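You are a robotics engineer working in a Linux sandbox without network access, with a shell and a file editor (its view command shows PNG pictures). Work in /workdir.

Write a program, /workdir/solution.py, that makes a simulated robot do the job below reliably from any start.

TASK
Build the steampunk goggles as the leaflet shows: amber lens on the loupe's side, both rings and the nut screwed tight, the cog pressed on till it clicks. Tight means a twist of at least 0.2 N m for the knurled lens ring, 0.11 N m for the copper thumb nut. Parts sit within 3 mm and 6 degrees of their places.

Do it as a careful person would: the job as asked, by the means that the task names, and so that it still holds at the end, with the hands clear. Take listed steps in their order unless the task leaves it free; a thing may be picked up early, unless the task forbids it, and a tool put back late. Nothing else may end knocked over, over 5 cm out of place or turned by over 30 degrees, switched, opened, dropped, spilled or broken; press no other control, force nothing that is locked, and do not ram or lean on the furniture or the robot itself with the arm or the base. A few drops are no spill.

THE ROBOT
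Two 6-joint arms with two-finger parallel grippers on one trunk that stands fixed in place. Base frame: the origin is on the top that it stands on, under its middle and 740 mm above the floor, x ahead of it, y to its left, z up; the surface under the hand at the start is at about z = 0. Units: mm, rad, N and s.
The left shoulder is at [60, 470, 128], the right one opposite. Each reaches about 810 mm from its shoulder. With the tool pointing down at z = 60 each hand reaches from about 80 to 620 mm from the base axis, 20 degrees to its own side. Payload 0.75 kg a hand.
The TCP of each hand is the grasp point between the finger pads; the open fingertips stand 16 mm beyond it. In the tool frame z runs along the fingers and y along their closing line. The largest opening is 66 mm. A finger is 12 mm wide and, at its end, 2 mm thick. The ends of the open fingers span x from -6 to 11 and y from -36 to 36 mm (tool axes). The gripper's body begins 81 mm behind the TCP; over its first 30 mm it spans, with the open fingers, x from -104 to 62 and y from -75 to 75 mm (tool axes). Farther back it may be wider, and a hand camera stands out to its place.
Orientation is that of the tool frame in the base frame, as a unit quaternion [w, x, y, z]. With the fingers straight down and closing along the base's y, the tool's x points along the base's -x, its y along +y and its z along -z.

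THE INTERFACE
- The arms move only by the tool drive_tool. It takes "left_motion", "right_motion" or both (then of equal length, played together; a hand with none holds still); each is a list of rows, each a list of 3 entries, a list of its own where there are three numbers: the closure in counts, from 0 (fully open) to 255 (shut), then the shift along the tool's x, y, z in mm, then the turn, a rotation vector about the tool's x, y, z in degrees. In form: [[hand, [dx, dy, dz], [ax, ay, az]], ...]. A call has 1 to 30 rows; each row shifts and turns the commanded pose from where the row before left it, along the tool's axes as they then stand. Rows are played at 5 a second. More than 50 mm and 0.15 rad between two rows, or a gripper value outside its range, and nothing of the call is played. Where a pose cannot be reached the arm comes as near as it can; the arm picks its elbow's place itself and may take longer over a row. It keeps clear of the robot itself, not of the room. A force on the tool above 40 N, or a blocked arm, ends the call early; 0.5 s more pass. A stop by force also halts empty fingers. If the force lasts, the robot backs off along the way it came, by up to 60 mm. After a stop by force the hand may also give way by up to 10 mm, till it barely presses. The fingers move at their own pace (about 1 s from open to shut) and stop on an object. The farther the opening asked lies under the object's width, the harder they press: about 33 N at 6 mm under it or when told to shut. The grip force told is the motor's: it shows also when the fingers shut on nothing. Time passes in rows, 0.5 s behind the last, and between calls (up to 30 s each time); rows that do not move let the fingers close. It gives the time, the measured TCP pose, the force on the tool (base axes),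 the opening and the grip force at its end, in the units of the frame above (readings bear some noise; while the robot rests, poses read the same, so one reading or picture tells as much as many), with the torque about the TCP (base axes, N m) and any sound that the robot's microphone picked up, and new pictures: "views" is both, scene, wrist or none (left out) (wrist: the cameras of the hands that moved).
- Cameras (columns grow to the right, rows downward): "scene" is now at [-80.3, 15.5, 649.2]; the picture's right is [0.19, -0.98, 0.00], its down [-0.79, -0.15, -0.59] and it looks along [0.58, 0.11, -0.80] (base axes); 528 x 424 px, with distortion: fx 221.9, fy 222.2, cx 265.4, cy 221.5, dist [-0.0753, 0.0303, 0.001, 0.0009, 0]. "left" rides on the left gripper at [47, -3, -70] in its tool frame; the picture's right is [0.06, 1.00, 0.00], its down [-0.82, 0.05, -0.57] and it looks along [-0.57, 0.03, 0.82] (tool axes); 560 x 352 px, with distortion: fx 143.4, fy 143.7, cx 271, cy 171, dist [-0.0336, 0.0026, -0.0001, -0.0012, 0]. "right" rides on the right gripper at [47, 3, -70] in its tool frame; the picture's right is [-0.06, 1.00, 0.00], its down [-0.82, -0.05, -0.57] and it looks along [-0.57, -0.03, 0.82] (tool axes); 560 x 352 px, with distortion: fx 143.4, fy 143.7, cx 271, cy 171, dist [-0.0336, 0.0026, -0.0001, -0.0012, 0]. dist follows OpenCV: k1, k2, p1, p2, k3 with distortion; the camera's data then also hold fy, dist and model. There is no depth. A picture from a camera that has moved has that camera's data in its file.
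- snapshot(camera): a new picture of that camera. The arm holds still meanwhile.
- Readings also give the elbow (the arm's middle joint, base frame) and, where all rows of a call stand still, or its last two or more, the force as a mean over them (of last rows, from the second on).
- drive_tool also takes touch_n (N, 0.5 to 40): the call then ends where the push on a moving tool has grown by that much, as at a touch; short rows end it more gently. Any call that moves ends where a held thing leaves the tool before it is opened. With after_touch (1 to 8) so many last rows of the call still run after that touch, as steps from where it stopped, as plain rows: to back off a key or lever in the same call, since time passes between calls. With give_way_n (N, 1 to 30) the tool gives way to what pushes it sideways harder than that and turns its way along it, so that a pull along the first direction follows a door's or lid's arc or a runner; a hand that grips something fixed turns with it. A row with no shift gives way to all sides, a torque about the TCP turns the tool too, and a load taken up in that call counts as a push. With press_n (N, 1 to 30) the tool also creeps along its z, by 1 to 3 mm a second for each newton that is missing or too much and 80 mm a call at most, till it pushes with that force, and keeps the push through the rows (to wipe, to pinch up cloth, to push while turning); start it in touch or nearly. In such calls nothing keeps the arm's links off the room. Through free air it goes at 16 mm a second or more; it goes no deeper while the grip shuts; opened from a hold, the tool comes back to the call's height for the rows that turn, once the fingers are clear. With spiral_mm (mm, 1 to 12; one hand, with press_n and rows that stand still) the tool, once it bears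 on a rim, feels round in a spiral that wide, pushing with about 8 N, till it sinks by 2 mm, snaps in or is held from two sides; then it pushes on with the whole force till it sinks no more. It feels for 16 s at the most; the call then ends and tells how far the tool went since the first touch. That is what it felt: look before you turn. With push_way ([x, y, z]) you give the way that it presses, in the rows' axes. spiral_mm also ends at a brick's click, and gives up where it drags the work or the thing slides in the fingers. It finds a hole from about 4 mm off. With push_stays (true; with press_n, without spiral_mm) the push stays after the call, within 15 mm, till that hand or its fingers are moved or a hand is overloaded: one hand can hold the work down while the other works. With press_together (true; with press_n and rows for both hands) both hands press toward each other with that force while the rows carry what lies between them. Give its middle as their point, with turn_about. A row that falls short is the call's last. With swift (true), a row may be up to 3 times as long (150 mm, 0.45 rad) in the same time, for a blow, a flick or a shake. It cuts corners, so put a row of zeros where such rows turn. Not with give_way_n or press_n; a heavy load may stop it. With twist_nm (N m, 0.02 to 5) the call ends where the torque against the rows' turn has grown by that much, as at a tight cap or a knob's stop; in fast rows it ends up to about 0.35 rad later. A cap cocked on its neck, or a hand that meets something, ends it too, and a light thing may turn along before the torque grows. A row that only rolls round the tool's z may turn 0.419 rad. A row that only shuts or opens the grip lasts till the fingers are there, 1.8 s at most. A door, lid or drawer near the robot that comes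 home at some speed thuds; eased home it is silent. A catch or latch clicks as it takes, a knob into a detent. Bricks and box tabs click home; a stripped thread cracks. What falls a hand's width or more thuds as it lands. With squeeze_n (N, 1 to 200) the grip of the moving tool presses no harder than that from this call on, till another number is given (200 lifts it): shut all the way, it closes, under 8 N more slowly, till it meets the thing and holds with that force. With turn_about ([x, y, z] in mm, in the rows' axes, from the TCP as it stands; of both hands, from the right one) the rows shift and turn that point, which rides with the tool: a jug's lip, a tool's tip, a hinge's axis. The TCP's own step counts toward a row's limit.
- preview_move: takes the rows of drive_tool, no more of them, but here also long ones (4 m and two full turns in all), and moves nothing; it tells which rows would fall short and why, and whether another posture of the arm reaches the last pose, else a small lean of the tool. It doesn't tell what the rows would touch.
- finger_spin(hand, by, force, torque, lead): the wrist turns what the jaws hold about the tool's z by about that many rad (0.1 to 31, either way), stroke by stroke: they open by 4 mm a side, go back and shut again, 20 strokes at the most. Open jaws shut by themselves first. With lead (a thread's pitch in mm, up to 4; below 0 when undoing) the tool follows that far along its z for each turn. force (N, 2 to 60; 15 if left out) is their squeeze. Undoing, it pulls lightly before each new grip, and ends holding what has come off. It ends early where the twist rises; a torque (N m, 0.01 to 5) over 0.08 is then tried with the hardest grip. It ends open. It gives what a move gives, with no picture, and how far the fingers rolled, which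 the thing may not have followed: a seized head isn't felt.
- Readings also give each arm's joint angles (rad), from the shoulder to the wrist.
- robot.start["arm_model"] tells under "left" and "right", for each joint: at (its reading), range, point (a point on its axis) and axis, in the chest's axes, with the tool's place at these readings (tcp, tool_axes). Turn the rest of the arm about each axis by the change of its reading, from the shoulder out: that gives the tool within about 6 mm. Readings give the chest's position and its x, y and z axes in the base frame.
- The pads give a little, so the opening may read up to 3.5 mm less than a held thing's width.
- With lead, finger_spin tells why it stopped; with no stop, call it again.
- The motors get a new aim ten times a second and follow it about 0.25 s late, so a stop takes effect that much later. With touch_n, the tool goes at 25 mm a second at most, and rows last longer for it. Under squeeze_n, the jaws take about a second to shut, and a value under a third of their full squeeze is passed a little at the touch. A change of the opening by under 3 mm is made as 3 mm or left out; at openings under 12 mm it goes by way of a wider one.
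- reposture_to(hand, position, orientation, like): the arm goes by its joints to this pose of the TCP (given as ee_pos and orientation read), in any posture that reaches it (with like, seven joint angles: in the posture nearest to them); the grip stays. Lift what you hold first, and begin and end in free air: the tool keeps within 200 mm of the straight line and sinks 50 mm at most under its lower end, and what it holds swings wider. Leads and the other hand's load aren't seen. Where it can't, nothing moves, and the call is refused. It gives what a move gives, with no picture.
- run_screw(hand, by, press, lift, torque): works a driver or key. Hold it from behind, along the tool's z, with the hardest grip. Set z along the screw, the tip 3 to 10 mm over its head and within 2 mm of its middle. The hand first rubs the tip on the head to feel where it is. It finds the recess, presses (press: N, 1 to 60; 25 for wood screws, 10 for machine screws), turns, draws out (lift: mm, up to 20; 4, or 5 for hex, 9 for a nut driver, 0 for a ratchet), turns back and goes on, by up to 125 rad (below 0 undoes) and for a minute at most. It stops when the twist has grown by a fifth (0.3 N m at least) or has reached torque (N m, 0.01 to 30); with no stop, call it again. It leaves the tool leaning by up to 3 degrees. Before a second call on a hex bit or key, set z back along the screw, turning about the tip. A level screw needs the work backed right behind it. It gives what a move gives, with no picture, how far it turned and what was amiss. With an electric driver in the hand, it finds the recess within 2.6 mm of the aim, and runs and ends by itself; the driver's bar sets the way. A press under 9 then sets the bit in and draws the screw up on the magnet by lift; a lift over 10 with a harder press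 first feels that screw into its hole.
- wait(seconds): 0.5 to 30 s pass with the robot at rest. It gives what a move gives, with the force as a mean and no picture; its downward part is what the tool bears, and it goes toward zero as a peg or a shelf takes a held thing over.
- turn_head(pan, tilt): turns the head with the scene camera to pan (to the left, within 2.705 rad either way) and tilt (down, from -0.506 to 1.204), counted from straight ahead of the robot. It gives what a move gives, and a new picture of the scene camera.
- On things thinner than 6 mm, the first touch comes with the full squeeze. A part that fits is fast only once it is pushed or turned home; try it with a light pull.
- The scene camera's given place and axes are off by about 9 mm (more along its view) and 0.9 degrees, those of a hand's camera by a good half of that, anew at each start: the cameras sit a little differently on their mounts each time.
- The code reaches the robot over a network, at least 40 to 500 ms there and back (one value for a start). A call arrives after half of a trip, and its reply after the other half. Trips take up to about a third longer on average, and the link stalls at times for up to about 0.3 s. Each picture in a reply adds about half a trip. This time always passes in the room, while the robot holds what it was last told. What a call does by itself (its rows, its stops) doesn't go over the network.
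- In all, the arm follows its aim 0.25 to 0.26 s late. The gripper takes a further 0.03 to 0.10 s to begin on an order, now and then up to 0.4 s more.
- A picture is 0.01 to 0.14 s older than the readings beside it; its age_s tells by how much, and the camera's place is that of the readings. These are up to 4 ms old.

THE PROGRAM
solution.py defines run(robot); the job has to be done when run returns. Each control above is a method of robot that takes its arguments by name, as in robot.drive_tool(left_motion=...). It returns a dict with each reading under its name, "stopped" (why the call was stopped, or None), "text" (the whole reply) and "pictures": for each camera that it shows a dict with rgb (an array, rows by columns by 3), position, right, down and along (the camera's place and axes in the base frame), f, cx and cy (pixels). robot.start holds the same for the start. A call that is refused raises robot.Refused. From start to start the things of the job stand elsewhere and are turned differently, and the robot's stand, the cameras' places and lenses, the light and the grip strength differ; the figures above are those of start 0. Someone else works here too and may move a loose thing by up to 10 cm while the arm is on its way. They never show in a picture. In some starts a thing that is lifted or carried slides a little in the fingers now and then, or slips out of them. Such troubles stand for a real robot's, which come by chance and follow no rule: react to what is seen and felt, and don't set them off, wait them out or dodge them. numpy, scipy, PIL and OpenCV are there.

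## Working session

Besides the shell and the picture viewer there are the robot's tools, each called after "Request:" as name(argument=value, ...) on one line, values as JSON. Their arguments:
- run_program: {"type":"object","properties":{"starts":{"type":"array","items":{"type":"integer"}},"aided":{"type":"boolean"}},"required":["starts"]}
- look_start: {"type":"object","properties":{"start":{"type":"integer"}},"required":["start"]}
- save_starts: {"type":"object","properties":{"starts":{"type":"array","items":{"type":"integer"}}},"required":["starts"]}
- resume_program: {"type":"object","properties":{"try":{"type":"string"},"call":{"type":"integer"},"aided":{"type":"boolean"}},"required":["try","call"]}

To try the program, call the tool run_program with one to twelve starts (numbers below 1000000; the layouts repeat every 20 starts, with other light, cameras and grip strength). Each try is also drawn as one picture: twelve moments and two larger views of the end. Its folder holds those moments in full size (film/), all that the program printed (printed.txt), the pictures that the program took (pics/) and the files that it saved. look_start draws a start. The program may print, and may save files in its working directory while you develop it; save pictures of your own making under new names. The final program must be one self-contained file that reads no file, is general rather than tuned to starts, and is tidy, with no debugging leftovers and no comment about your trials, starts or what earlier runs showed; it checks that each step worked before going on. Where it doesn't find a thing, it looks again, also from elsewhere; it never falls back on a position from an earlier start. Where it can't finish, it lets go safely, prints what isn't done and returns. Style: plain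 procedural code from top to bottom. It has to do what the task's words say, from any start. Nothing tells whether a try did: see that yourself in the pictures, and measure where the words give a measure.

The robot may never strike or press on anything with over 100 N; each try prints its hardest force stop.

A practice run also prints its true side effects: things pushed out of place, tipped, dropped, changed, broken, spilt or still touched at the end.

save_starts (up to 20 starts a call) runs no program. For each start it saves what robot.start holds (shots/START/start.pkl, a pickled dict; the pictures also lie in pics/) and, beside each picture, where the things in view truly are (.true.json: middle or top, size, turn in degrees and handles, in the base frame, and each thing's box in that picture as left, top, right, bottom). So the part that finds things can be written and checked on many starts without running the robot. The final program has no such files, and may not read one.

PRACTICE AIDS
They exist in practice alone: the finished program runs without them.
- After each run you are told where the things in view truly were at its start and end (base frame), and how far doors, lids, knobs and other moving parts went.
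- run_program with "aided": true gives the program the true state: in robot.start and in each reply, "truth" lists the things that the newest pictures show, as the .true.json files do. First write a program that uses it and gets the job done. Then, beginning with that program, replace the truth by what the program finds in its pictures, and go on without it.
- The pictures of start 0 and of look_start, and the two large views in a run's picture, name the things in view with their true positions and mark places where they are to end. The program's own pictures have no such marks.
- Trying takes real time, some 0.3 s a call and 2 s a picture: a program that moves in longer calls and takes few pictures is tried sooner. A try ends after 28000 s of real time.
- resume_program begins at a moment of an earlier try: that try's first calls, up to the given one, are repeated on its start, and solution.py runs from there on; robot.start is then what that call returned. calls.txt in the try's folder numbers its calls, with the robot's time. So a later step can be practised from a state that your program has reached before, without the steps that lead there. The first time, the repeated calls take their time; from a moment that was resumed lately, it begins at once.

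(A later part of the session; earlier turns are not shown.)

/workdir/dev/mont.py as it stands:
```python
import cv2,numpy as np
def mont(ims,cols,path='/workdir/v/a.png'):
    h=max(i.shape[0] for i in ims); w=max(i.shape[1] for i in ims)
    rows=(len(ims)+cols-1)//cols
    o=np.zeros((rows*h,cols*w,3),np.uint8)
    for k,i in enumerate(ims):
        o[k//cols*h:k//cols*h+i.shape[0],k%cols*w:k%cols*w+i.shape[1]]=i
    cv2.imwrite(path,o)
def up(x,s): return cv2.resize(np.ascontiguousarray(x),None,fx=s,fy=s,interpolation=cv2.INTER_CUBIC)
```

Request:
run_program(starts=[120,123,125,127,130,133,136,138], aided=true)

```text
start 120: the program ran to its end; ended at 664 s after 435 calls; force stops 0; side effects: none; picture: runs/029_start120/film.png
truly, at the start (base frame, mm): goggle frame middle [297.0, 70.0, 38.0], turned -27.0 degrees; green goggle lens middle [289.0, -105.0, 15.0], turned -85.0 degrees; amber goggle lens middle [156.0, 218.0, 12.0], turned 171.0 degrees; black loupe spacer middle [397.0, -66.0, 7.0], turned -89.0 degrees; swing loupe middle [140.0, -99.0, 4.0], turned 28.0 degrees; knurled lens ring middle [226.0, 231.0, 16.0], turned 85.0 degrees; knurled lens ring middle [200.0, 338.0, 13.0], turned 43.0 degrees; copper thumb nut middle [299.0, -230.0, 16.0], turned 90.0 degrees; silver brow cog middle [236.0, -129.0, 16.0], turned -41.0 degrees; goggles project board middle [271.0, 14.0, 11.0], turned -87.0 degrees; goggles leaflet middle [556.0, 67.0, 133.0], turned -87.0 degrees
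truly, at the end (base frame, mm): goggle frame middle [238.0, 39.0, 38.0], turned -104.0 degrees; green goggle lens middle [247.0, 77.0, 41.0], turned 11.0 degrees; amber goggle lens middle [227.0, -1.0, 42.0], turned -161.0 degrees; black loupe spacer middle [256.0, -22.0, 16.0], turned -52.0 degrees; swing loupe middle [143.0, -103.0, 4.0], turned 22.0 degrees; knurled lens ring middle [137.0, -69.0, 28.0], turned -77.0 degrees; knurled lens ring middle [257.0, 405.0, 7.0], turned 39.0 degrees; copper thumb nut middle [299.0, -229.0, 16.0], turned 90.0 degrees; silver brow cog middle [236.0, -128.0, 16.0], turned -40.0 degrees; art brush middle [582.0, 690.0, 125.0], turned -176.0 degrees; art brush middle [575.0, 699.0, 126.0], turned -162.0 degrees; ball of twine middle [595.0, -655.0, 35.0], turned 90.0 degrees; tall glass middle [597.0, 703.0, 75.0], turned 90.0 degrees
Trouble: the second ring is not where it was.

start 123: the program ran to its end; ended at 689 s after 526 calls; force stops 0; side effects: none; picture: runs/029_start123/film.png
truly, at the start (base frame, mm): goggle frame middle [357.0, 77.0, 37.0], turned -102.0 degrees; green goggle lens middle [381.0, 264.0, 10.0], turned 62.0 degrees; amber goggle lens middle [196.0, 267.0, 14.0], turned 102.0 degrees; black loupe spacer middle [277.0, -152.0, 22.0], turned -118.0 degrees; swing loupe middle [185.0, -33.0, 13.0], turned 0.0 degrees; knurled lens ring middle [354.0, 398.0, 13.0], turned 32.0 degrees; knurled lens ring middle [226.0, 38.0, 17.0], turned 39.0 degrees; copper thumb nut middle [281.0, -234.0, 16.0], turned -177.0 degrees; silver brow cog middle [244.0, -230.0, 16.0], turned -3.0 degrees; goggles project board middle [269.0, 75.0, 11.0], turned -91.0 degrees; goggles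 leaflet middle [557.0, 40.0, 133.0], turned -88.0 degrees
truly, at the end (base frame, mm): goggle frame middle [280.0, 34.0, 38.0], turned -105.0 degrees; green goggle lens middle [290.0, 72.0, 41.0], turned 60.0 degrees; amber goggle lens middle [270.0, -5.0, 41.0], turned 90.0 degrees; black loupe spacer middle [280.0, -51.0, 37.0], turned -91.0 degrees; swing loupe middle [277.0, -29.0, 61.0], turned 116.0 degrees; knurled lens ring middle [289.0, 72.0, 44.0], turned -64.0 degrees; knurled lens ring middle [269.0, -5.0, 44.0], turned -15.0 degrees; copper thumb nut middle [282.0, -116.0, 16.0], turned -138.0 degrees; silver brow cog middle [285.0, 5.0, 60.0], turned 24.0 degrees; ball of twine middle [595.0, -605.0, 35.0], turned 90.0 degrees; goggles project board middle [269.0, 75.0, 11.0], turned -91.0 degrees; art brush middle [582.0, 740.0, 125.0], turned -176.0 degrees; art brush middle [575.0, 749.0, 126.0], turned -162.0 degrees

start 125: the program ran to its end; ended at 538 s after 360 calls; force stops 0; side effects: none; picture: runs/029_start125/film.png
truly, at the start (base frame, mm): goggle frame middle [220.0, 25.0, 38.0], turned -90.0 degrees; green goggle lens middle [294.0, 89.0, 14.0], turned 162.0 degrees; amber goggle lens middle [205.0, 252.0, 14.0], turned -141.0 degrees; black loupe spacer middle [375.0, -5.0, 13.0], turned 142.0 degrees; swing loupe middle [183.0, -276.0, 13.0], turned 150.0 degrees; knurled lens ring middle [312.0, 283.0, 16.0], turned 40.0 degrees; knurled lens ring middle [104.0, 302.0, 13.0], turned 156.0 degrees; copper thumb nut middle [275.0, -265.0, 16.0], turned 145.0 degrees; silver brow cog middle [144.0, 77.0, 16.0], turned 120.0 degrees; ball of twine middle [545.0, -655.0, 35.0], turned 90.0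 degrees; goggles leaflet middle [514.0, 97.0, 133.0], turned -92.0 degrees; goggles project board middle [220.0, 25.0, 11.0], turned -90.0 degrees
truly, at the end (base frame, mm): goggle frame middle [220.0, 25.0, 38.0], turned -90.0 degrees; green goggle lens middle [220.0, 66.0, 41.0], turned -174.0 degrees; amber goggle lens middle [219.0, -14.0, 41.0], turned -160.0 degrees; black loupe spacer middle [259.0, -48.0, 23.0], turned 83.0 degrees; swing loupe middle [213.0, -300.0, 8.0], turned 168.0 degrees; knurled lens ring middle [219.0, -15.0, 44.0], turned 9.0 degrees; knurled lens ring middle [104.0, 302.0, 13.0], turned 156.0 degrees; copper thumb nut middle [275.0, -265.0, 16.0], turned 145.0 degrees; silver brow cog middle [144.0, 77.0, 16.0], turned 120.0 degrees; ball of twine middle [545.0, -655.0, 35.0], turned 90.0 degrees; tall glass middle [547.0, 703.0, 75.0], turned 90.0 degrees; goggles leaflet middle [514.0, 97.0, 133.0], turned -92.0 degrees
Trouble: the right hand was held up: stopped in row 4 (right hand): the held thing left the tool; the commanded pose is now the measured one.

start 127: the program ran to its end; ended at 705 s after 523 calls; force stops 0; side effects: none; picture: runs/029_start127/film.png
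truly, at the start (base frame, mm): goggle frame middle [358.0, -35.0, 37.0], turned 97.0 degrees; green goggle lens middle [290.0, 196.0, 14.0], turned -18.0 degrees; amber goggle lens middle [150.0, 144.0, 9.0], turned 136.0 degrees; black loupe spacer middle [384.0, 118.0, 13.0], turned -1.0 degrees; swing loupe middle [188.0, -258.0, 13.0], turned 139.0 degrees; knurled lens ring middle [276.0, 288.0, 16.0], turned -107.0 degrees; knurled lens ring middle [160.0, 277.0, 13.0], turned 124.0 degrees; copper thumb nut middle [390.0, -257.0, 7.0], turned -114.0 degrees; silver brow cog middle [200.0, -47.0, 16.0], turned -52.0 degrees; goggles project board middle [270.0, -25.0, 11.0], turned -90.0 degrees; goggles leaflet middle [568.0, 10.0, 133.0], turned -90.0 degrees
truly, at the end (base frame, mm): goggle frame middle [243.0, 37.0, 38.0], turned -90.0 degrees; green goggle lens middle [243.0, 77.0, 41.0], turned -33.0 degrees; amber goggle lens middle [243.0, -3.0, 41.0], turned 158.0 degrees; black loupe spacer middle [288.0, -15.0, 23.0], turned -30.0 degrees; swing loupe middle [251.0, -21.0, 56.0], turned 119.0 degrees; knurled lens ring middle [243.0, -3.0, 44.0], turned -165.0 degrees; knurled lens ring middle [243.0, 77.0, 44.0], turned 119.0 degrees; copper thumb nut middle [277.0, -59.0, 17.0], turned -78.0 degrees; silver brow cog middle [225.0, 0.0, 61.0], turned -20.0 degrees; art brush middle [575.0, 649.0, 126.0], turned -162.0 degrees; tall glass middle [596.0, 654.0, 75.0], turned 90.0 degrees; ball of twine middle [595.0, -705.0, 35.0], turned 90.0 degrees

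start 130: the program ran to its end; ended at 669 s after 520 calls; force stops 0; side effects: none; picture: runs/029_start130/film.png
truly, at the start (base frame, mm): goggle frame middle [314.0, 50.0, 38.0], turned -74.0 degrees; green goggle lens middle [423.0, -197.0, 5.0], turned 108.0 degrees; amber goggle lens middle [220.0, 155.0, 14.0], turned -90.0 degrees; black loupe spacer middle [406.0, -75.0, 13.0], turned 6.0 degrees; swing loupe middle [240.0, -194.0, 13.0], turned 74.0 degrees; knurled lens ring middle [342.0, 288.0, 16.0], turned 5.0 degrees; knurled lens ring middle [156.0, 246.0, 13.0], turned -136.0 degrees; copper thumb nut middle [389.0, -315.0, 7.0], turned -124.0 degrees; silver brow cog middle [173.0, -200.0, 16.0], turned 61.0 degrees; goggles project board middle [270.0, -25.0, 11.0], turned -90.0 degrees; goggles leaflet middle [564.0, -8.0, 133.0], turned -90.0 degrees
truly, at the end (base frame, mm): goggle frame middle [239.0, 19.0, 38.0], turned -105.0 degrees; green goggle lens middle [249.0, 57.0, 41.0], turned -145.0 degrees; amber goggle lens middle [229.0, -20.0, 41.0], turned -110.0 degrees; black loupe spacer middle [239.0, -67.0, 37.0], turned 76.0 degrees; swing loupe middle [185.0, -126.0, 13.0], turned 156.0 degrees; knurled lens ring middle [228.0, -20.0, 44.0], turned -64.0 degrees; knurled lens ring middle [249.0, 57.0, 44.0], turned 165.0 degrees; copper thumb nut middle [249.0, -84.0, 17.0], turned -114.0 degrees; silver brow cog middle [231.0, -18.0, 52.0], turned 87.0 degrees; art brush middle [575.0, 649.0, 126.0], turned -162.0 degrees; art brush middle [582.0, 640.0, 125.0], turned -176.0 degrees; tall glass middle [597.0, 653.0, 75.0], turned 90.0 degrees; ball of twine middle [595.0, -705.0, 35.0], turned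 90.0 degrees

start 133: the program ran to its end; ended at 304 s after 194 calls; force stops 0; side effects: none; picture: runs/029_start133/film.png
truly, at the start (base frame, mm): goggle frame middle [170.0, -25.0, 38.0], turned -90.0 degrees; green goggle lens middle [250.0, -2.0, 14.0], turned -93.0 degrees; amber goggle lens middle [156.0, 136.0, 14.0], turned 25.0 degrees; black loupe spacer middle [244.0, -172.0, 22.0], turned -104.0 degrees; swing loupe middle [152.0, -324.0, 13.0], turned 93.0 degrees; knurled lens ring middle [271.0, 277.0, 13.0], turned 166.0 degrees; knurled lens ring middle [53.0, 271.0, 13.0], turned 64.0 degrees; copper thumb nut middle [311.0, -286.0, 7.0], turned -145.0 degrees; silver brow cog middle [108.0, -66.0, 17.0], turned 96.0 degrees; goggles leaflet middle [462.0, -69.0, 133.0], turned -93.0 degrees; goggles project board middle [170.0, -25.0, 11.0], turned -90.0 degrees
truly, at the end (base frame, mm): goggle frame middle [201.0, 5.0, 38.0], turned -89.0 degrees; green goggle lens middle [200.0, 46.0, 41.0], turned -158.0 degrees; amber goggle lens middle [202.0, -34.0, 41.0], turned 22.0 degrees; black loupe spacer middle [244.0, -172.0, 22.0], turned -104.0 degrees; swing loupe middle [152.0, -324.0, 13.0], turned 93.0 degrees; knurled lens ring middle [271.0, 277.0, 13.0], turned 166.0 degrees; knurled lens ring middle [53.0, 271.0, 13.0], turned 64.0 degrees; copper thumb nut middle [311.0, -286.0, 7.0], turned -145.0 degrees; silver brow cog middle [108.0, -66.0, 17.0], turned 96.0 degrees; art brush middle [482.0, 640.0, 125.0], turned -176.0 degrees; tall glass middle [496.0, 654.0, 75.0], turned 90.0 degrees; ball of twine middle [495.0, -705.0, 35.0], turned 90.0 degrees
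Trouble: the green lens has slipped out of the fingers.
Traceback (most recent call last):
  File "solution.py", line 1899, in run
    experiment(robot)
    ~~~~~~~~~~^^^^^^^
  File "solution.py", line 1935, in experiment
    if not attempt(step) or not S.sure: attempt(clear_hands); attempt(search)
           ~~~~~~~^^^^^^
  File "solution.py", line 1832, in attempt
    step()
    ~~~~^^
  File "solution.py", line 1934, in step
    way = next_way(todo[0]); (drag if way.hold is None else carry)(way)
  File "solution.py", line 1089, in next_way
    way = way_to_seat(part)
  File "solution.py", line 1054, in way_to_seat
    if tilt(part.pose) < (0.2 if part.kind == "cog" else TOPPLED):
       ~~~~^^^^^^^^^^^
  File "solution.py", line 873, in tilt
    return np.arccos(np.clip(T[2, 2], -1, 1))
                             ~^^^^^^
TypeError: 'NoneType' object is not subscriptable

start 136: the program ran to its end; ended at 2539 s after 1666 calls; force stops 0; side effects: none; picture: runs/029_start136/film.png
truly, at the start (base frame, mm): goggle frame middle [249.0, -129.0, 38.0], turned 138.0 degrees; green goggle lens middle [335.0, 98.0, 10.0], turned 179.0 degrees; amber goggle lens middle [170.0, 155.0, 14.0], turned -90.0 degrees; black loupe spacer middle [318.0, 8.0, 22.0], turned 60.0 degrees; swing loupe middle [197.0, -308.0, 13.0], turned 131.0 degrees; knurled lens ring middle [287.0, 238.0, 16.0], turned -90.0 degrees; knurled lens ring middle [137.0, 246.0, 16.0], turned 149.0 degrees; copper thumb nut middle [296.0, -347.0, 11.0], turned 2.0 degrees; silver brow cog middle [110.0, -239.0, 11.0], turned -130.0 degrees; goggles leaflet middle [515.0, -62.0, 133.0], turned -93.0 degrees; goggles project board middle [220.0, -25.0, 11.0], turned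 -90.0 degrees
truly, at the end (base frame, mm): goggle frame middle [252.0, -14.0, 46.0], turned -97.0 degrees; green goggle lens middle [257.0, 26.0, 52.0], turned 123.0 degrees; amber goggle lens middle [247.0, -54.0, 46.0], turned -169.0 degrees; swing loupe middle [198.0, -310.0, 13.0], turned 131.0 degrees; knurled lens ring middle [289.0, 236.0, 16.0], turned -90.0 degrees; knurled lens ring middle [139.0, 245.0, 16.0], turned 149.0 degrees; copper thumb nut middle [296.0, -347.0, 11.0], turned 2.0 degrees; silver brow cog middle [110.0, -240.0, 7.0], turned -133.0 degrees; art brush middle [525.0, 649.0, 126.0], turned -162.0 degrees; art brush middle [532.0, 640.0, 125.0], turned -176.0 degrees; tall glass middle [547.0, 653.0, 75.0], turned 90.0 degrees; ball of twine middle [545.0, -705.0, 35.0], turned 90.0 degrees
Trouble: the frame is not where it was.
Trouble: the green lens does not go onto its seat.
Trouble: the green lens does not go onto its seat.
Trouble: the green lens does not go onto its seat.
Trouble: the frame is not where it was.
Trouble: the green lens does not go onto its seat.
Trouble: the green lens does not go onto its seat.
Trouble: the left hand was held up: stopped in row 3 (left hand): the held thing left the tool; the commanded pose is now the measured one.
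Traceback (most recent call last):
  File "solution.py", line 1899, in run
    experiment(robot)
    ~~~~~~~~~~^^^^^^^
  File "solution.py", line 1935, in experiment
    if not attempt(step) or not S.sure: attempt(clear_hands); attempt(search)
           ~~~~~~~^^^^^^
  File "solution.py", line 1832, in attempt
    step()
    ~~~~^^
  File "solution.py", line 1934, in step
    way = next_way(todo[0]); (drag if way.hold is None else carry)(way)
  File "solution.py", line 1089, in next_way
    way = way_to_seat(part)
  File "solution.py", line 1054, in way_to_seat
    if tilt(part.pose) < (0.2 if part.kind == "cog" else TOPPLED):
       ~~~~^^^^^^^^^^^
  File "solution.py", line 873, in tilt
    return np.arccos(np.clip(T[2, 2], -1, 1))
                             ~^^^^^^
TypeError: 'NoneType' object is not subscriptable

start 138: the program ran to its end; ended at 532 s after 391 calls; force stops 0; side effects: none; picture: runs/029_start138/film.png
truly, at the start (base frame, mm): goggle frame middle [329.0, -85.0, 37.0], turned 129.0 degrees; green goggle lens middle [390.0, 122.0, 9.0], turned -60.0 degrees; amber goggle lens middle [301.0, 157.0, 14.0], turned -99.0 degrees; black loupe spacer middle [398.0, -250.0, 13.0], turned 93.0 degrees; swing loupe middle [178.0, -278.0, 13.0], turned -117.0 degrees; knurled lens ring middle [309.0, 233.0, 16.0], turned -85.0 degrees; knurled lens ring middle [220.0, 245.0, 14.0], turned 115.0 degrees; copper thumb nut middle [366.0, -402.0, 7.0], turned 56.0 degrees; silver brow cog middle [187.0, -84.0, 16.0], turned -15.0 degrees; goggles project board middle [270.0, -75.0, 11.0], turned -90.0 degrees; goggles leaflet middle [563.0, -15.0, 133.0], turned -87.0 degrees
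truly, at the end (base frame, mm): goggle frame middle [237.0, 1.0, 38.0], turned -90.0 degrees; green goggle lens middle [237.0, 41.0, 41.0], turned 4.0 degrees; amber goggle lens middle [237.0, -38.0, 41.0], turned -99.0 degrees; black loupe spacer middle [258.0, -81.0, 37.0], turned 112.0 degrees; swing loupe middle [178.0, -278.0, 13.0], turned -117.0 degrees; knurled lens ring middle [241.0, -17.0, 50.0], turned -115.0 degrees; knurled lens ring middle [256.0, 126.0, 19.0], turned -142.0 degrees; copper thumb nut middle [366.0, -402.0, 7.0], turned 56.0 degrees; silver brow cog middle [187.0, -84.0, 16.0], turned -15.0 degrees; art brush middle [575.0, 599.0, 126.0], turned -162.0 degrees; art brush middle [582.0, 590.0, 125.0], turned -176.0 degrees; tall glass middle [596.0, 604.0, 75.0], turned 90.0 degrees; goggles project board middle [270.0, -75.0, 11.0], turned -90.0 degrees
```

```bash
cd /workdir; ls runs | tail -12; cat dev/dig.sh; echo; grep -v '^[0-9]*s     ' runs/029_start133/debug.txt | cut -c1-260 | tail -50
```

```text
028_start248
028_start252
028_start256
028_start259
029_start120
029_start123
029_start125
029_start127
029_start130
029_start133
029_start136
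029_start138
#!/bin/bash
# dig.sh RUN from_s to_s [width]
awk -v a=$2 -v b=$3 '{t=$1+0; if (t>=a && t<=b) print}' runs/$1/debug.txt | grep -v "^[0-9]*s     " | sed -e 's/  */ /g; s/\[ /[/g; s/ \]/]/g' | cut -c1-${4:-230}

40s  calibration left 9 10 [ 5.58  7.08 -1.04]
77s  calibration right 10 10 [ 7.36  7.42 -0.02]
83s FOUND {'fra': (184, -17, 10, 0), 'amb': (171, 144, 9, 0), 'gre': (264, 6, 9, 0), 'fir': (285, 284, 6, 11), 'sec': (69, 280, 6, 10), 'spa': (258, -164, 9, 0), 'lou': (166, -344, 9, 0), 'nut': (325, -278, 0, 0), 'cog': (122, -58, 9, 0)}
83s PLAN frame right 4.8 [215.  12.  10.] 0.0
105s frame seen [ 0.   -0.04 -0.49 -0.08 -0.04 -0.1 ] 0.55
113s  gripped [ 0.18 -0.04  0.75] F[ 0.2 -1.8  2.9] M[ 0.21 -0.01  0.01] w52.2 g28.2 []
114s  held frame [-0.34  0.09 -0.42  0.02 -0.64 -0.23] 0.47/2 0.33/10 0.31/5 0.25/2
119s  held frame [-0.4   0.17 -0.39 -0.05 -0.69 -0.22] 0.49/2 0.35/16 0.32/6 0.31/7
127s  set down -0.4 F[-1.6 -5.1  3.5] M[-0.32 -0.08  0.22] w52.2 g27.7 []
132s  frame 0.6 [ 0.38  0.57 -0.23 -0.06 -0.1   0.35] 0.53
132s PLAN amber lens left 1.0 seat 0.0
147s amber lens seen [-0.16 -0.14  0.47  0.36  0.2   0.  ] 0.75
154s  gripped [-0.66 -0.42 -0.14] F[ 1.8 -2.3  0.7] M[-0.1   0.03 -0.07] w40.5 g28.1 []
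155s  held amber lens [-0.4   0.   -0.03 -0.05 -0.07  0.  ] 0.68/0 0.43/5 0.37/6 0.31/8
162s  held amber lens [-0.37 -0.03  0.07 -0.06 -0.1  -0.03] 0.65/0 0.42/3 0.41/3 0.34/0
162s  frame 0.6 [ 0.02  0.14 -0.2  -0.04 -0.04  0.05] 0.63
166s  held amber lens [-0.74 -0.06 -0.25 -0.04 -0.15 -0.07] 0.57/2 0.39/0 0.41/0 0.45/1
166s  frame 0.6 [ 0.09 -0.33 -0.7  -0.16 -0.2  -0.3 ] 0.58
170s  hover [ 0.47 -0.02 -0.79]
180s  lowered -0.5 [0.47 0.4  0.48] F[-2.8  3.9  9.2] M[ 0.04 -0.13  0.1 ] w40.5 g27.7 []
187s  frame 0.6 [ 0.09  0.17 -0.76 -0.22 -0.15 -0.05] 0.5
187s  seated amber lens [-0.44  0.34 -0.73 -0.91  0.87 -0.  ] 0.73
187s PLAN green lens left 1.2 seat 0.0
197s green lens seen [-0.03  0.13  0.56  0.01  0.09  0.  ] 0.76
205s  gripped [ 0.25  0.12 -0.19] F[-0.4  1.6  3.8] M[-0.01  0.05 -0.09] w40.5 g27.7 []
206s  held green lens [-0.66 -0.03 -0.13  0.04 -0.19 -0.01] 0.59/1 0.36/5 0.32/5 0.18/2
211s  held green lens [-0.46 -0.07 -0.02 -0.03 -0.11 -0.03] 0.79/1 0.53/5 0.45/5 0.44/0
211s  frame 0.6 [-0.38  0.19 -0.29  0.07 -0.02  0.18] 0.48
211s  frame 2 [-0.4   0.19 -0.32  0.07  0.01  0.2 ] 0.48
211s  frame 5 [-0.41  0.19 -0.32  0.08  0.01  0.2 ] 0.48
214s TROUBLE the green lens has slipped out of the fingers
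261s  calibration left 10 10 [ 5.99  7.74 -2.09]
298s  calibration right 10 10 [7.87 7.46 0.13]
304s FOUND {'fra': (215, 13, 10, 0), 'gre': None, 'fir': (285, 284, 7, 11), 'sec': (70, 280, 6, 11), 'spa': (258, -164, 9, 0), 'lou': (166, -344, 9, 0), 'nut': (324, -278, 0, 0), 'cog': (122, -58, 9, 0)}
```

```bash
cd /workdir; grep -v '^[0-9]*s     ' runs/029_start136/debug.txt | grep -v calibration | cut -c1-200 | head -120
```

```text
81s FOUND {'fra': (250, -115, 10, 0), 'amb': (171, 169, 9, 0), 'gre': (335, 112, 5, 17), 'fir': (288, 252, 9, 0), 'sec': (138, 260, 9, 0), 'spa': (319, 22, 9, 0), 'lou': (216, -315, 9, 0), 'nut': (301
81s PLAN frame right 4.6 [241.  28.  10.] 0.0
103s frame seen [-0.    0.03 -0.43  0.3   0.09 -0.  ] 0.52
110s  gripped [-0.03  0.49  0.8 ] F[-1.1 -1.8  2.6] M[-0.02  0.07  0.  ] w53.1 g32.8 []
111s  held frame [-1.01  0.2  -0.39 -0.11  0.19 -0.18] 0.51/4 0.26/5 0.23/1 0.24/3
119s  held frame [-1.54  0.11  0.13 -0.04  0.7   0.32] 0.48/7 0.31/8 0.31/3 0.27/4
124s  set down 6.2 F[-1.9 -7.3  5.5] M[-0.1  -0.05  0.31] w52.2 g30.2 []
129s  frame 0.6 [-0.84  0.87  1.2   0.42 -0.14  0.73] 0.29
129s  frame 2 [-2.3   1.08  1.02  0.31 -0.07 -0.68] 0.29
129s  frame 5 [-1.02  0.88  1.09  0.43 -0.08  0.85] 0.29
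129s PLAN amber lens left 1.1 seat 0.01
147s amber lens seen [-0.24 -0.14  0.14  1.25 -0.22 -0.  ] 0.78
154s  gripped [-0.34  0.63  0.08] F[-1.2  4.1  1.9] M[-0.18  0.04 -0.09] w40.2 g33.2 []
156s  held amber lens [-0.34  0.09  0.01 -0.1   0.02  0.03] 0.81/0 0.54/5 0.46/8 0.41/11
163s  held amber lens [-0.39  0.19 -0.12 -0.14 -0.24  0.08] 0.66/1 0.38/4 0.31/5 0.48/0
163s  frame 0.6 [-0.94  0.11  0.    0.   -0.05 -0.52] 0.23
163s  frame 2 [-4.66  1.43  1.64 -0.14 -0.04  1.4 ] 0.28
163s  frame 5 [-3.16  3.24 -0.88  0.05  0.01  1.11] 0.23
170s  held amber lens [-0.28  0.22 -0.17 -0.08 -0.26  0.08] 0.63/1 0.35/4 0.32/5 0.49/3
170s  frame 0.6 [ 1.14  0.1   0.39 -0.05  0.03  0.9 ] 0.26
170s  frame 2 [-2.74  0.9   0.56 -0.09 -0.02  2.95] 0.28
187s  hover [1.01 0.35 0.03]
193s  lowered 5.4 [ 1.01  0.39 -5.36] F[-3.9  5.7 10.5] M[-0.01 -0.17  0.15] w40.5 g32.9 []
200s  held amber lens [ 0.57  0.09  0.19 -0.06 -0.14  0.04] 0.42/1 0.33/1 0.47/0 0.50/0
200s  frame 0.6 [-1.63  0.12  0.11 -0.03 -0.08 -0.76] 0.19
200s  frame 2 [-1.63  0.97  0.12 -0.02  0.08 -1.35] 0.21
200s  frame 5 [-5.76  3.23  0.32  0.02 -0.05  0.81] 0.25
206s  held amber lens [ 0.5   0.16  0.18 -0.11  0.04  0.06] 0.49/1 0.36/2 0.35/8 0.34/1
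206s  frame 0.6 [-0.12 -0.83  0.57  0.04 -0.12  0.11] 0.25
206s  frame 2 [ 0.8  -0.84  0.54 -0.01 -0.11  1.43] 0.31
224s  hover [0.64 0.47 0.95]
231s  lowered 2.9 [ 1.52  0.72 -2.95] F[-4.9  7.2  9.1] M[-0.07 -0.11  0.18] w40.5 g33.0 []
240s  held amber lens [ 0.48  0.05  0.23 -0.06 -0.07  0.02] 0.38/1 0.42/3 0.37/0 0.40/0
240s  frame 0.6 [ 1.4   0.08 -0.11 -0.01  0.05  0.69] 0.23
240s  frame 2 [ 3.48 -0.34  0.56 -0.04 -0.08 -1.16] 0.26
240s  frame 5 [ 4.12 -0.68  1.09 -0.1   0.02 -0.79] 0.26
246s  held amber lens [ 0.67  0.06  0.19  0.01 -0.13  0.02] 0.50/2 0.35/1 0.40/0 0.39/0
246s  frame 0.6 [ 0.21 -0.23  0.7   0.   -0.05 -0.11] 0.25
246s  frame 2 [ 3.19 -0.55 -0.31 -0.03  0.17  1.79] 0.3
251s  hover [0.19 0.08 0.37]
258s  lowered 2.7 [-0.    0.46 -2.72] F[-1.1  0.3 12.2] M[ 0.11 -0.23  0.2 ] w40.5 g32.9 []
267s  held amber lens [ 0.7   0.08  0.22 -0.05 -0.12  0.03] 0.38/2 0.43/4 0.38/0 0.43/1
267s  frame 0.6 [ 1.4   0.42  0.94 -0.08  0.09 -0.05] 0.19
267s  frame 2 [ 2.72 -0.23  0.83 -0.11  0.02  1.4 ] 0.22
267s  frame 5 [ 2.66  1.15 -0.17  0.04 -0.02  1.76] 0.22
267s TROUBLE the frame is not where it was
274s  held amber lens [-1.4   0.23  2.76 -0.04  0.09  0.08] 0.31/1 0.42/6 0.38/0 0.37/0
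289s  set down -0.3 F[-2.2  6.4  3.3] M[-0.13 -0.09  0.09] w40.5 g32.5 []
377s FOUND {'fra': (243, 31, 14, 1), 'amb': (171, 170, 9, 0), 'gre': (336, 112, 6, 16), 'fir': (287, 252, 9, 0), 'sec': (138, 260, 9, 0), 'spa': None, 'lou': (216, -315, 9, 0), 'nut': (296, -326, 12, 
377s PLAN amber lens left 1.4 seat 0.03
402s amber lens seen [-0.19 -0.31 -0.05  1.25 -0.05  0.  ] 0.78
408s  gripped [0.51 0.01 0.42] F[ 0.5 -4.5  4.2] M[ 0.13  0.17 -0.07] w40.2 g33.4 []
409s  held amber lens [-1.25  0.11 -0.47 -0.04 -0.2   0.05] 0.82/6 0.45/12 0.37/0 0.37/1
414s  held amber lens [-1.39  0.1  -0.47  0.   -0.47  0.06] 0.74/8 0.35/11 0.25/0 0.33/2
414s  frame 0.6 [-0.8   0.08  0.2  -0.03 -0.1  -1.13] 0.23
414s  frame 2 [-0.99  0.18  0.21 -0.08  0.   -1.57] 0.24
414s  frame 5 [-0.63  0.04 -0.07 -0.15  0.07 -0.56] 0.21
418s  held amber lens [-0.82  0.07  6.01 -0.    0.    0.03] 0.32/2 0.30/0 0.38/0 0.44/2
418s  frame 0.6 [-0.13 -0.14 -0.18 -0.01 -0.02 -0.27] 0.17
418s  frame 2 [-0.96  0.39 -0.25 -0.09 -0.04 -1.57] 0.19
433s  hover [0.07 0.36 0.53]
443s  lowered -0.8 [0.42 0.88 0.83] F[-2.   2.5  6.9] M[ 0.15 -0.09  0.13] w40.2 g33.0 []
450s  frame 0.6 [-1.03  0.06  0.65  0.08 -0.2   0.06] 0.23
450s  frame 2 [-1.01  0.16  0.55  0.05 -0.1  -0.05] 0.23
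450s  frame 5 [-3.93 -0.55 -0.36  0.14  0.1  -1.94] 0.23
450s  seated amber lens [-0.2  -1.54 -0.57  4.45  0.07  0.  ] 0.49
450s PLAN green lens left 2.1 seat 0.0
458s green lens seen [-0.39  0.43 -0.19 -0.56 -4.31  0.  ] 0.82
464s  gripped [-0.1   1.41 -0.64] F[ 0.1 -0.1 -0.4] M[0.12 0.01 0.07] w40.2 g32.7 []
465s  held green lens [-0.37  0.08 -0.28 -0.03 -0.26 -0.09] 0.83/1 0.52/10 0.35/14 0.32/2
471s  held green lens [-0.33  0.13 -0.18 -0.06 -0.25 -0.14] 0.73/1 0.48/4 0.41/6 0.42/0
471s  frame 0.6 [-0.56  0.16 -0.01 -0.06 -0.08 -0.72] 0.31
471s  frame 2 [-0.9   0.19 -0.01 -0.05 -0.01 -1.26] 0.33
471s  frame 5 [ 2.61 -0.1   0.53 -0.06  0.09 -0.93] 0.31
489s  held green lens [-0.56  0.15 -0.37 -0.05 -0.35 -0.17] 0.66/2 0.38/4 0.37/1 0.40/0
489s  frame 0.6 [-0.31 -0.36  0.47  0.02 -0.02  0.39] 0.2
489s  frame 2 [ 1.55  0.93  0.86  0.03 -0.07 -2.74] 0.24
507s  hover [-0.52  2.86 -6.36]
512s  lowered 11.7 [  3.62   2.56 -11.69] F[-2.2 -5.7 20.7] M[ 0.29 -0.4   0.17] w40.2 g33.0 []
520s  held green lens [-0.44  0.06 -0.25 -0.01 -0.16 -0.07] 0.64/1 0.33/2 0.29/2 0.43/0
520s  frame 0.6 [-0.56 -1.46  1.25  0.07  0.    0.42] 0.29
520s  frame 2 [-1.01 -2.06  0.9   0.03 -0.07  0.9 ] 0.3
520s  frame 5 [-1.04 -2.05  0.9   0.02 -0.06  0.93] 0.3
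530s  held green lens [-0.5   0.02 -0.35 -0.03 -0.31 -0.03] 0.47/2 0.28/2 0.38/0 0.43/0
530s  frame 0.6 [-0.39 -1.07  0.54  0.03 -0.13 -0.52] 0.22
530s  frame 2 [-0.45 -1.09  0.34  0.01 -0.08 -0.94] 0.22
547s  hover [-1.7   1.76 -6.76]
553s  lowered 12.2 [ -1.49   1.62 -12.18] F[ 3.1 -0.3 20.5] M[ 0.12 -0.5   0.18] w40.2 g31.9 []
562s  held green lens [-0.41  0.12 -0.29 -0.11 -0.23 -0.13] 0.64/1 0.34/3 0.28/5 0.50/0
562s  frame 0.6 [ 0.51 -1.58  1.12 -0.03  0.08  0.23] 0.26
562s  frame 2 [-0.02 -2.72  0.02  0.09 -0.08 -0.81] 0.25
562s  frame 5 [-0.37 -1.82  0.27 -0.02 -0.02 -1.31] 0.25
580s  held green lens [-0.59  0.04 -0.38 -0.06 -0.27 -0.05] 0.55/2 0.31/0 0.48/1 0.50/0
580s  frame 0.6 [ 0.68 -1.26  0.78  0.09  0.02  0.83] 0.24
580s  frame 2 [ 4.35 -1.62 -0.2   0.1  -0.15 -1.43] 0.28
597s  hover [-0.01  1.76 -6.24]
604s  lowered 11.7 [  0.04   0.61 -11.67] F[-2.  -3.3 19.1] M[ 0.33 -0.24  0.15] w40.2 g32.3 []
613s  held green lens [-0.3   0.13 -0.28 -0.12 -0.22 -0.15] 0.68/1 0.39/4 0.31/5 0.46/1
613s  frame 0.6 [ 0.42  0.23 -0.77  0.05 -0.06 -0.22] 0.19
613s  frame 2 [ 4.23  1.2   0.52  0.06 -0.07 -3.31] 0.28
613s  frame 5 [ 4.33  1.03  0.35  0.08 -0.03 -3.56] 0.28
631s  held green lens [-0.48  0.03 -0.37 -0.07 -0.35 -0.04] 0.62/2 0.35/5 0.42/3 0.42/0
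631s  frame 0.6 [ 1.02 -0.87  0.86 -0.04 -0.1  -1.17] 0.26
631s  frame 2 [ 0.71  0.38  1.04 -0.21 -0.19 -1.39] 0.26
648s  hover [-1.13  1.42 -6.45]
654s  lowered 12.1 [ -0.75   1.58 -12.08] F[-0.4  6.5 16.4] M[ 0.02 -0.31  0.21] w40.2 g32.3 []
663s  held green lens [-0.36  0.06 -0.25 -0.14 -0.2  -0.08] 0.69/1 0.43/5 0.37/6 0.46/1
663s  frame 0.6 [ 0.17 -0.34  0.95  0.19 -0.01 -0.34] 0.27
663s  frame 2 [-0.06 -0.35  0.87  0.17  0.01 -0.68] 0.27
663s  frame 5 [-2.41  0.79  0.41  0.07 -0.02 -0.53] 0.27
670s  held green lens [-0.43 -0.07 -0.34 -0.06 -0.27  0.06] 0.64/2 0.39/0 0.36/1 0.52/0
670s  frame 0.6 [ 0.61 -0.01 -0.34 -0.11 -0.12  0.61] 0.29
670s  frame 2 [ 0.68 -0.06 -0.38 -0.12 -0.19  0.66] 0.3
688s  hover [-2.03  3.02 -7.86]
693s  lowered 13.3 [  0.15   1.39 -13.3 ] F[ 1.2 -3.6 21.1] M[ 0.37 -0.3   0.21] w40.2 g32.4 []
702s  held green lens [-0.36  0.03 -0.22 -0.1  -0.19 -0.04] 0.66/1 0.40/4 0.33/6 0.49/1
702s  frame 0.6 [ 0.    0.14 -0.13  0.09 -0.04 -1.42] 0.27
702s  frame 2 [-1.31  1.55  1.05  0.13 -0.11 -3.87] 0.31
702s  frame 5 [-1.85  2.42  1.25 -0.05 -0.07 -3.71] 0.28
720s  held green lens [-0.47  0.05 -0.41 -0.06 -0.31 -0.06] 0.65/2 0.36/4 0.33/0 0.49/1
```

View /workdir/runs/029_start136/film.png

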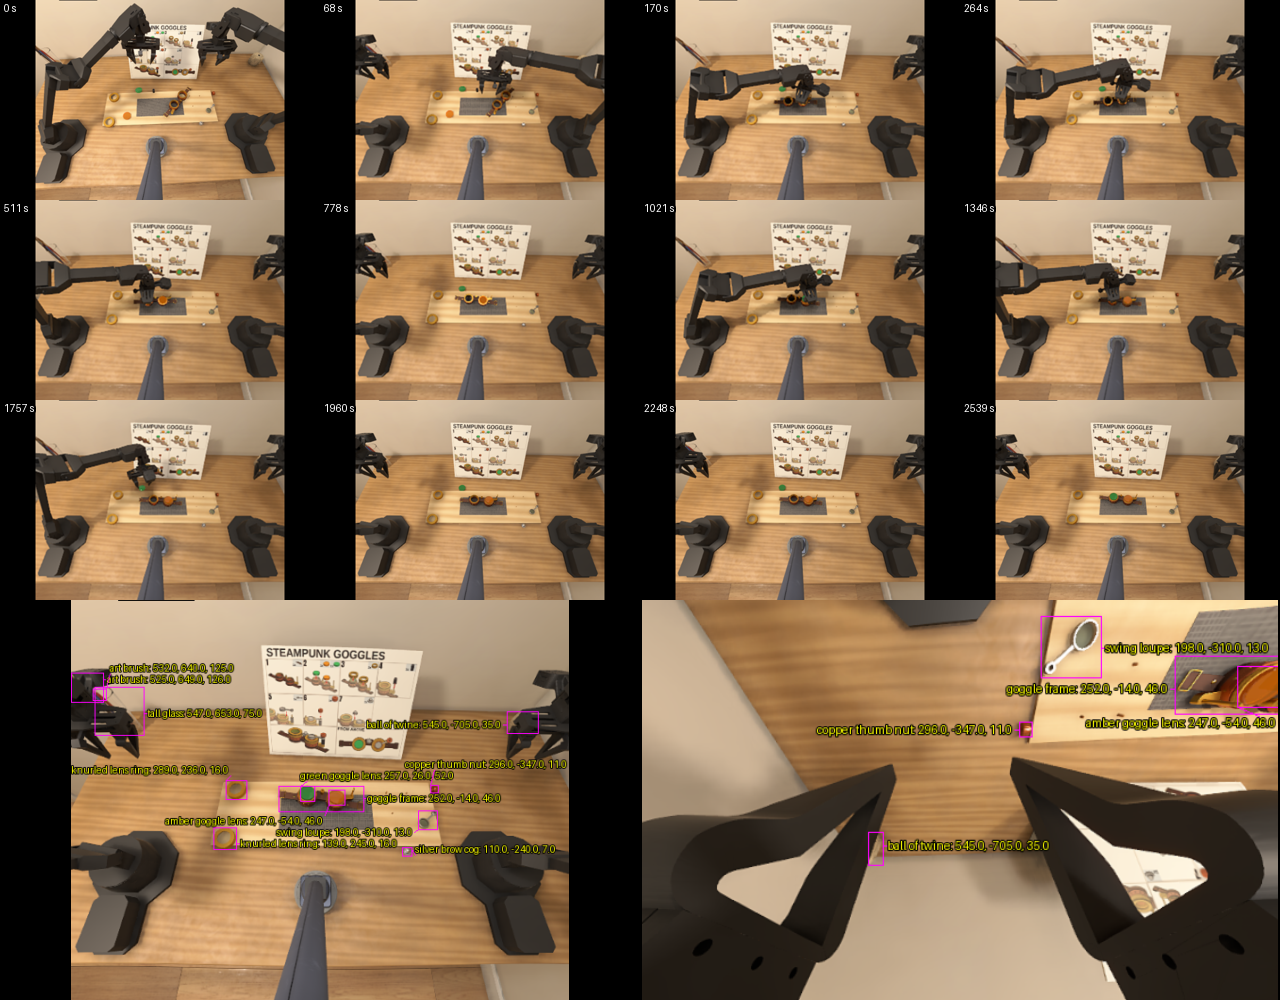

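```bash
cd /workdir; cat dev/show.py dev/load.py; python3 - <<'E'
import pickle
import sys; sys.path.insert(0,'dev')
class U(pickle.Unpickler):
    def find_class(self,m,n):
        try: return super().find_class(m,n)
        except Exception: return object
d=U(open('runs/029_start136/log.pkl','rb')).load()
for i,l in enumerate(d['log'][:32]):
    t=l['reply'].get('truth') or []
    print(i,l['hand'],l['tag'],round(l['reply']['clock']),[(x['name'][-6:],x['centre']) for x in t if 'spacer' in x['name'] or 'frame' in x['name']])
E
```

```text
import sys,pickle; sys.path.insert(0,'/workdir/dev')
from mont import *
d=pickle.load(open(sys.argv[1]+'/log.pkl','rb')); sel=sys.argv[2]; s=float(sys.argv[3]) if len(sys.argv)>3 else 1.5; cols=int(sys.argv[4]) if len(sys.argv)>4 else 4
ims=[]
for i,e in enumerate(d['log']):
    if (sel[0].isdigit() and i in eval('['+sel+']')) or (not sel[0].isdigit() and any(t in e['tag'] for t in sel.split(','))):
        im=e['picture']['rgb'][:,:,::-1]; im=up(im[40:260,130:420] if e['hand'] else im[100:320,120:410],s)
        cv2.putText(im,f"{i} {e['tag']} {e['reply']['clock']:.0f}s",(4,16),0,.5,(255,255,255),2);cv2.putText(im,f"{i} {e['tag']} {e['reply']['clock']:.0f}s",(4,16),0,.5,(0,0,0),1); ims.append(im)
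mont(ims[-24:],cols)
import sys,glob,pickle,time,json
sys.path.insert(0,'/workdir/dev')
for _f in sorted(glob.glob('/workdir/src/[a-z]_*.py')): exec(compile(open(_f).read(),_f,'exec'))
from mont import *
np.set_printoptions(precision=2,suppress=True,linewidth=170)
S.random=np.random.default_rng(0)
DEG=np.array([1,1,1,57.3,57.3,57.3])
def overlay(view,items,s=3,box=None,gamma=1):
    im=up((255*(view.rgb[:,:,::-1]/255)**gamma).astype(np.uint8),s)
    for k,(shape,T) in enumerate(items):
        px,_,seen=in_picture(view,T,outline(shape,inv(T)[:3,3]))
        for u in px[seen]: cv2.circle(im,tuple(int(round(x*16)) for x in ((u+.5)*s-.5)),12,[(255,255,0),(0,255,0),(255,0,255)][k%3],-1,cv2.LINE_AA,4)
    if box is not None:
        x0,y0,x1,y1=[int(v*s) for v in box]; o=np.zeros((y1-y0,x1-x0,3),np.uint8)
        a=im[max(y0,0):max(y1,0),max(x0,0):max(x1,0)]; o[max(-y0,0):max(-y0,0)+a.shape[0],max(-x0,0):max(-x0,0)+a.shape[1]]=a; im=o
    return im
def load_run(path, calibrated='final'):
    d=pickle.load(open(path+'/log.pkl','rb'))
    for k,v in d['state'].items(): setattr(S,k,v)
    views=[]
    for e in d['log']:
        S.reply=e['reply']; v=make_view(e['picture'],e['hand']); v.tag=e['tag']; v.entry=e; views.append(v)
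    return d,views
def ray(view,px):
    K=np.array([[view.fx,0,view.cx],[0,view.fy,view.cy],[0,0,1]])
    u=cv2.undistortPointsIter(np.array(px,float).reshape(-1,1,2),K,np.array(view.distortion,float),None,None,(3,50,1e-9)).reshape(-1,2)
    return np.c_[u,np.ones(len(u))]@view.pose[:3,:3].T
def crop(view,T,P,r,items,size=480,gamma=1):
    c=apply(inv(view.pose)@T,P); px=project(view,c); rad=r*view.fx/max(c[2],1)
    s=size/2/rad
    M=np.array([[s,0,size/2-s*px[0]],[0,s,size/2-s*px[1]]])
    im=cv2.warpAffine((255*(view.rgb[:,:,::-1]/255)**gamma).astype(np.uint8),M,(size,size),flags=cv2.INTER_CUBIC)
    for k,(shape,Ts) in enumerate(items):
        Tc=inv(view.pose)@Ts
        p,_,seen=in_picture(view,Tc,outline(shape,inv(Tc)[:3,3]))
        for u in p[seen]: cv2.circle(im,tuple(int(round(x*16)) for x in (M@np.r_[u,1])),16,[(255,255,0),(0,255,0),(255,0,255)][k%3],-1,cv2.LINE_AA,4)
    return im
0 None  9 [(' frame', [249.0, -129.0, 38.0]), ('spacer', [318.0, 8.0, 22.0])]
1 left  14 [(' frame', [249.0, -129.0, 38.0]), ('spacer', [318.0, 8.0, 22.0])]
2 left  16 [(' frame', [249.0, -129.0, 38.0]), ('spacer', [318.0, 8.0, 22.0])]
3 left  18 [(' frame', [249.0, -129.0, 38.0]), ('spacer', [318.0, 8.0, 22.0])]
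4 left  21 [(' frame', [249.0, -129.0, 38.0]), ('spacer', [318.0, 8.0, 22.0])]
5 left  23 [(' frame', [249.0, -129.0, 38.0]), ('spacer', [318.0, 8.0, 22.0])]
6 left  26 [(' frame', [249.0, -129.0, 38.0]), ('spacer', [318.0, 8.0, 22.0])]
7 left  29 [(' frame', [249.0, -129.0, 38.0]), ('spacer', [318.0, 8.0, 22.0])]
8 left  33 [(' frame', [249.0, -129.0, 38.0]), ('spacer', [318.0, 8.0, 22.0])]
9 left  36 [(' frame', [249.0, -129.0, 38.0]), ('spacer', [318.0, 8.0, 22.0])]
10 left  40 [(' frame', [249.0, -129.0, 38.0]), ('spacer', [318.0, 8.0, 22.0])]
11 right  50 [(' frame', [249.0, -129.0, 38.0]), ('spacer', [318.0, 8.0, 22.0])]
12 right  52 [(' frame', [249.0, -129.0, 38.0]), ('spacer', [318.0, 8.0, 22.0])]
13 right  54 [(' frame', [249.0, -129.0, 38.0]), ('spacer', [318.0, 8.0, 22.0])]
14 right  57 [(' frame', [249.0, -129.0, 38.0]), ('spacer', [318.0, 8.0, 22.0])]
15 right  59 [(' frame', [249.0, -129.0, 38.0]), ('spacer', [318.0, 8.0, 22.0])]
16 right  62 [(' frame', [249.0, -129.0, 38.0]), ('spacer', [318.0, 8.0, 22.0])]
17 right  65 [(' frame', [249.0, -129.0, 38.0]), ('spacer', [318.0, 8.0, 22.0])]
18 right  68 [(' frame', [249.0, -129.0, 38.0]), ('spacer', [318.0, 8.0, 22.0])]
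19 right  72 [(' frame', [249.0, -129.0, 38.0]), ('spacer', [318.0, 8.0, 22.0])]
20 right  75 [(' frame', [249.0, -129.0, 38.0]), ('spacer', [318.0, 8.0, 22.0])]
21 right frame take 102 [(' frame', [249.0, -129.0, 38.0]), ('spacer', [318.0, 8.0, 22.0])]
22 right frame take 103 [(' frame', [249.0, -129.0, 38.0]), ('spacer', [318.0, 8.0, 22.0])]
23 right frame take 111 [(' frame', [249.0, -130.0, 53.0]), ('spacer', [318.0, 8.0, 22.0])]
24 right frame down 119 [(' frame', [241.0, 15.0, 51.0]), ('spacer', [263.0, 60.0, 17.0])]
25 right frame down 129 [(' frame', [236.0, 14.0, 44.0]), ('spacer', [263.0, 60.0, 16.0])]
26 left amber lens take 144 [(' frame', [236.0, 14.0, 44.0]), ('spacer', [263.0, 60.0, 16.0])]
27 left amber lens take 147 [(' frame', [236.0, 14.0, 44.0]), ('spacer', [263.0, 60.0, 16.0])]
28 left amber lens take 156 [(' frame', [236.0, 14.0, 44.0]), ('spacer', [263.0, 60.0, 16.0])]
29 left amber lens put 163 [(' frame', [236.0, 14.0, 44.0]), ('spacer', [263.0, 60.0, 16.0])]
30 left amber lens put 170 [(' frame', [237.0, 14.0, 45.0]), ('spacer', [263.0, 60.0, 16.0])]
31 left amber lens put 200 [(' frame', [235.0, 15.0, 44.0]), ('spacer', [263.0, 60.0, 16.0])]
```

```bash
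cd /workdir; python3 dev/show.py runs/029_start136 22,23,24,25,26,29 1.6 3; sed -n 1,200p runs/029_start136/calls.txt | awk '{print}' | grep -n "" | sed -n 70,100p | cut -c1-200
```

```text
70:70 124.9 s drive_tool
71:71 126.3 s drive_tool
72:72 127.7 s drive_tool
73:73 128.7 s drive_tool
74:74 129.0 s snapshot
75:75 130.9 s drive_tool
76:76 132.1 s drive_tool
77:77 135.8 s drive_tool
78:78 136.9 s reposture_to
79:79 142.5 s drive_tool
80:80 143.5 s drive_tool
81:81 143.8 s snapshot
82:82 145.2 s drive_tool
83:83 146.6 s drive_tool
84:84 146.9 s snapshot
85:85 148.6 s drive_tool
86:86 150.0 s drive_tool
87:87 151.4 s drive_tool
88:88 152.8 s drive_tool
89:89 154.4 s drive_tool
90:90 155.7 s drive_tool
91:91 155.9 s snapshot
92:92 157.8 s drive_tool
93:93 161.4 s drive_tool
94:94 162.6 s drive_tool
95:95 162.9 s snapshot
96:96 164.4 s drive_tool
97:97 165.6 s drive_tool
98:98 167.0 s drive_tool
99:99 168.4 s drive_tool
100:100 169.8 s drive_tool
```

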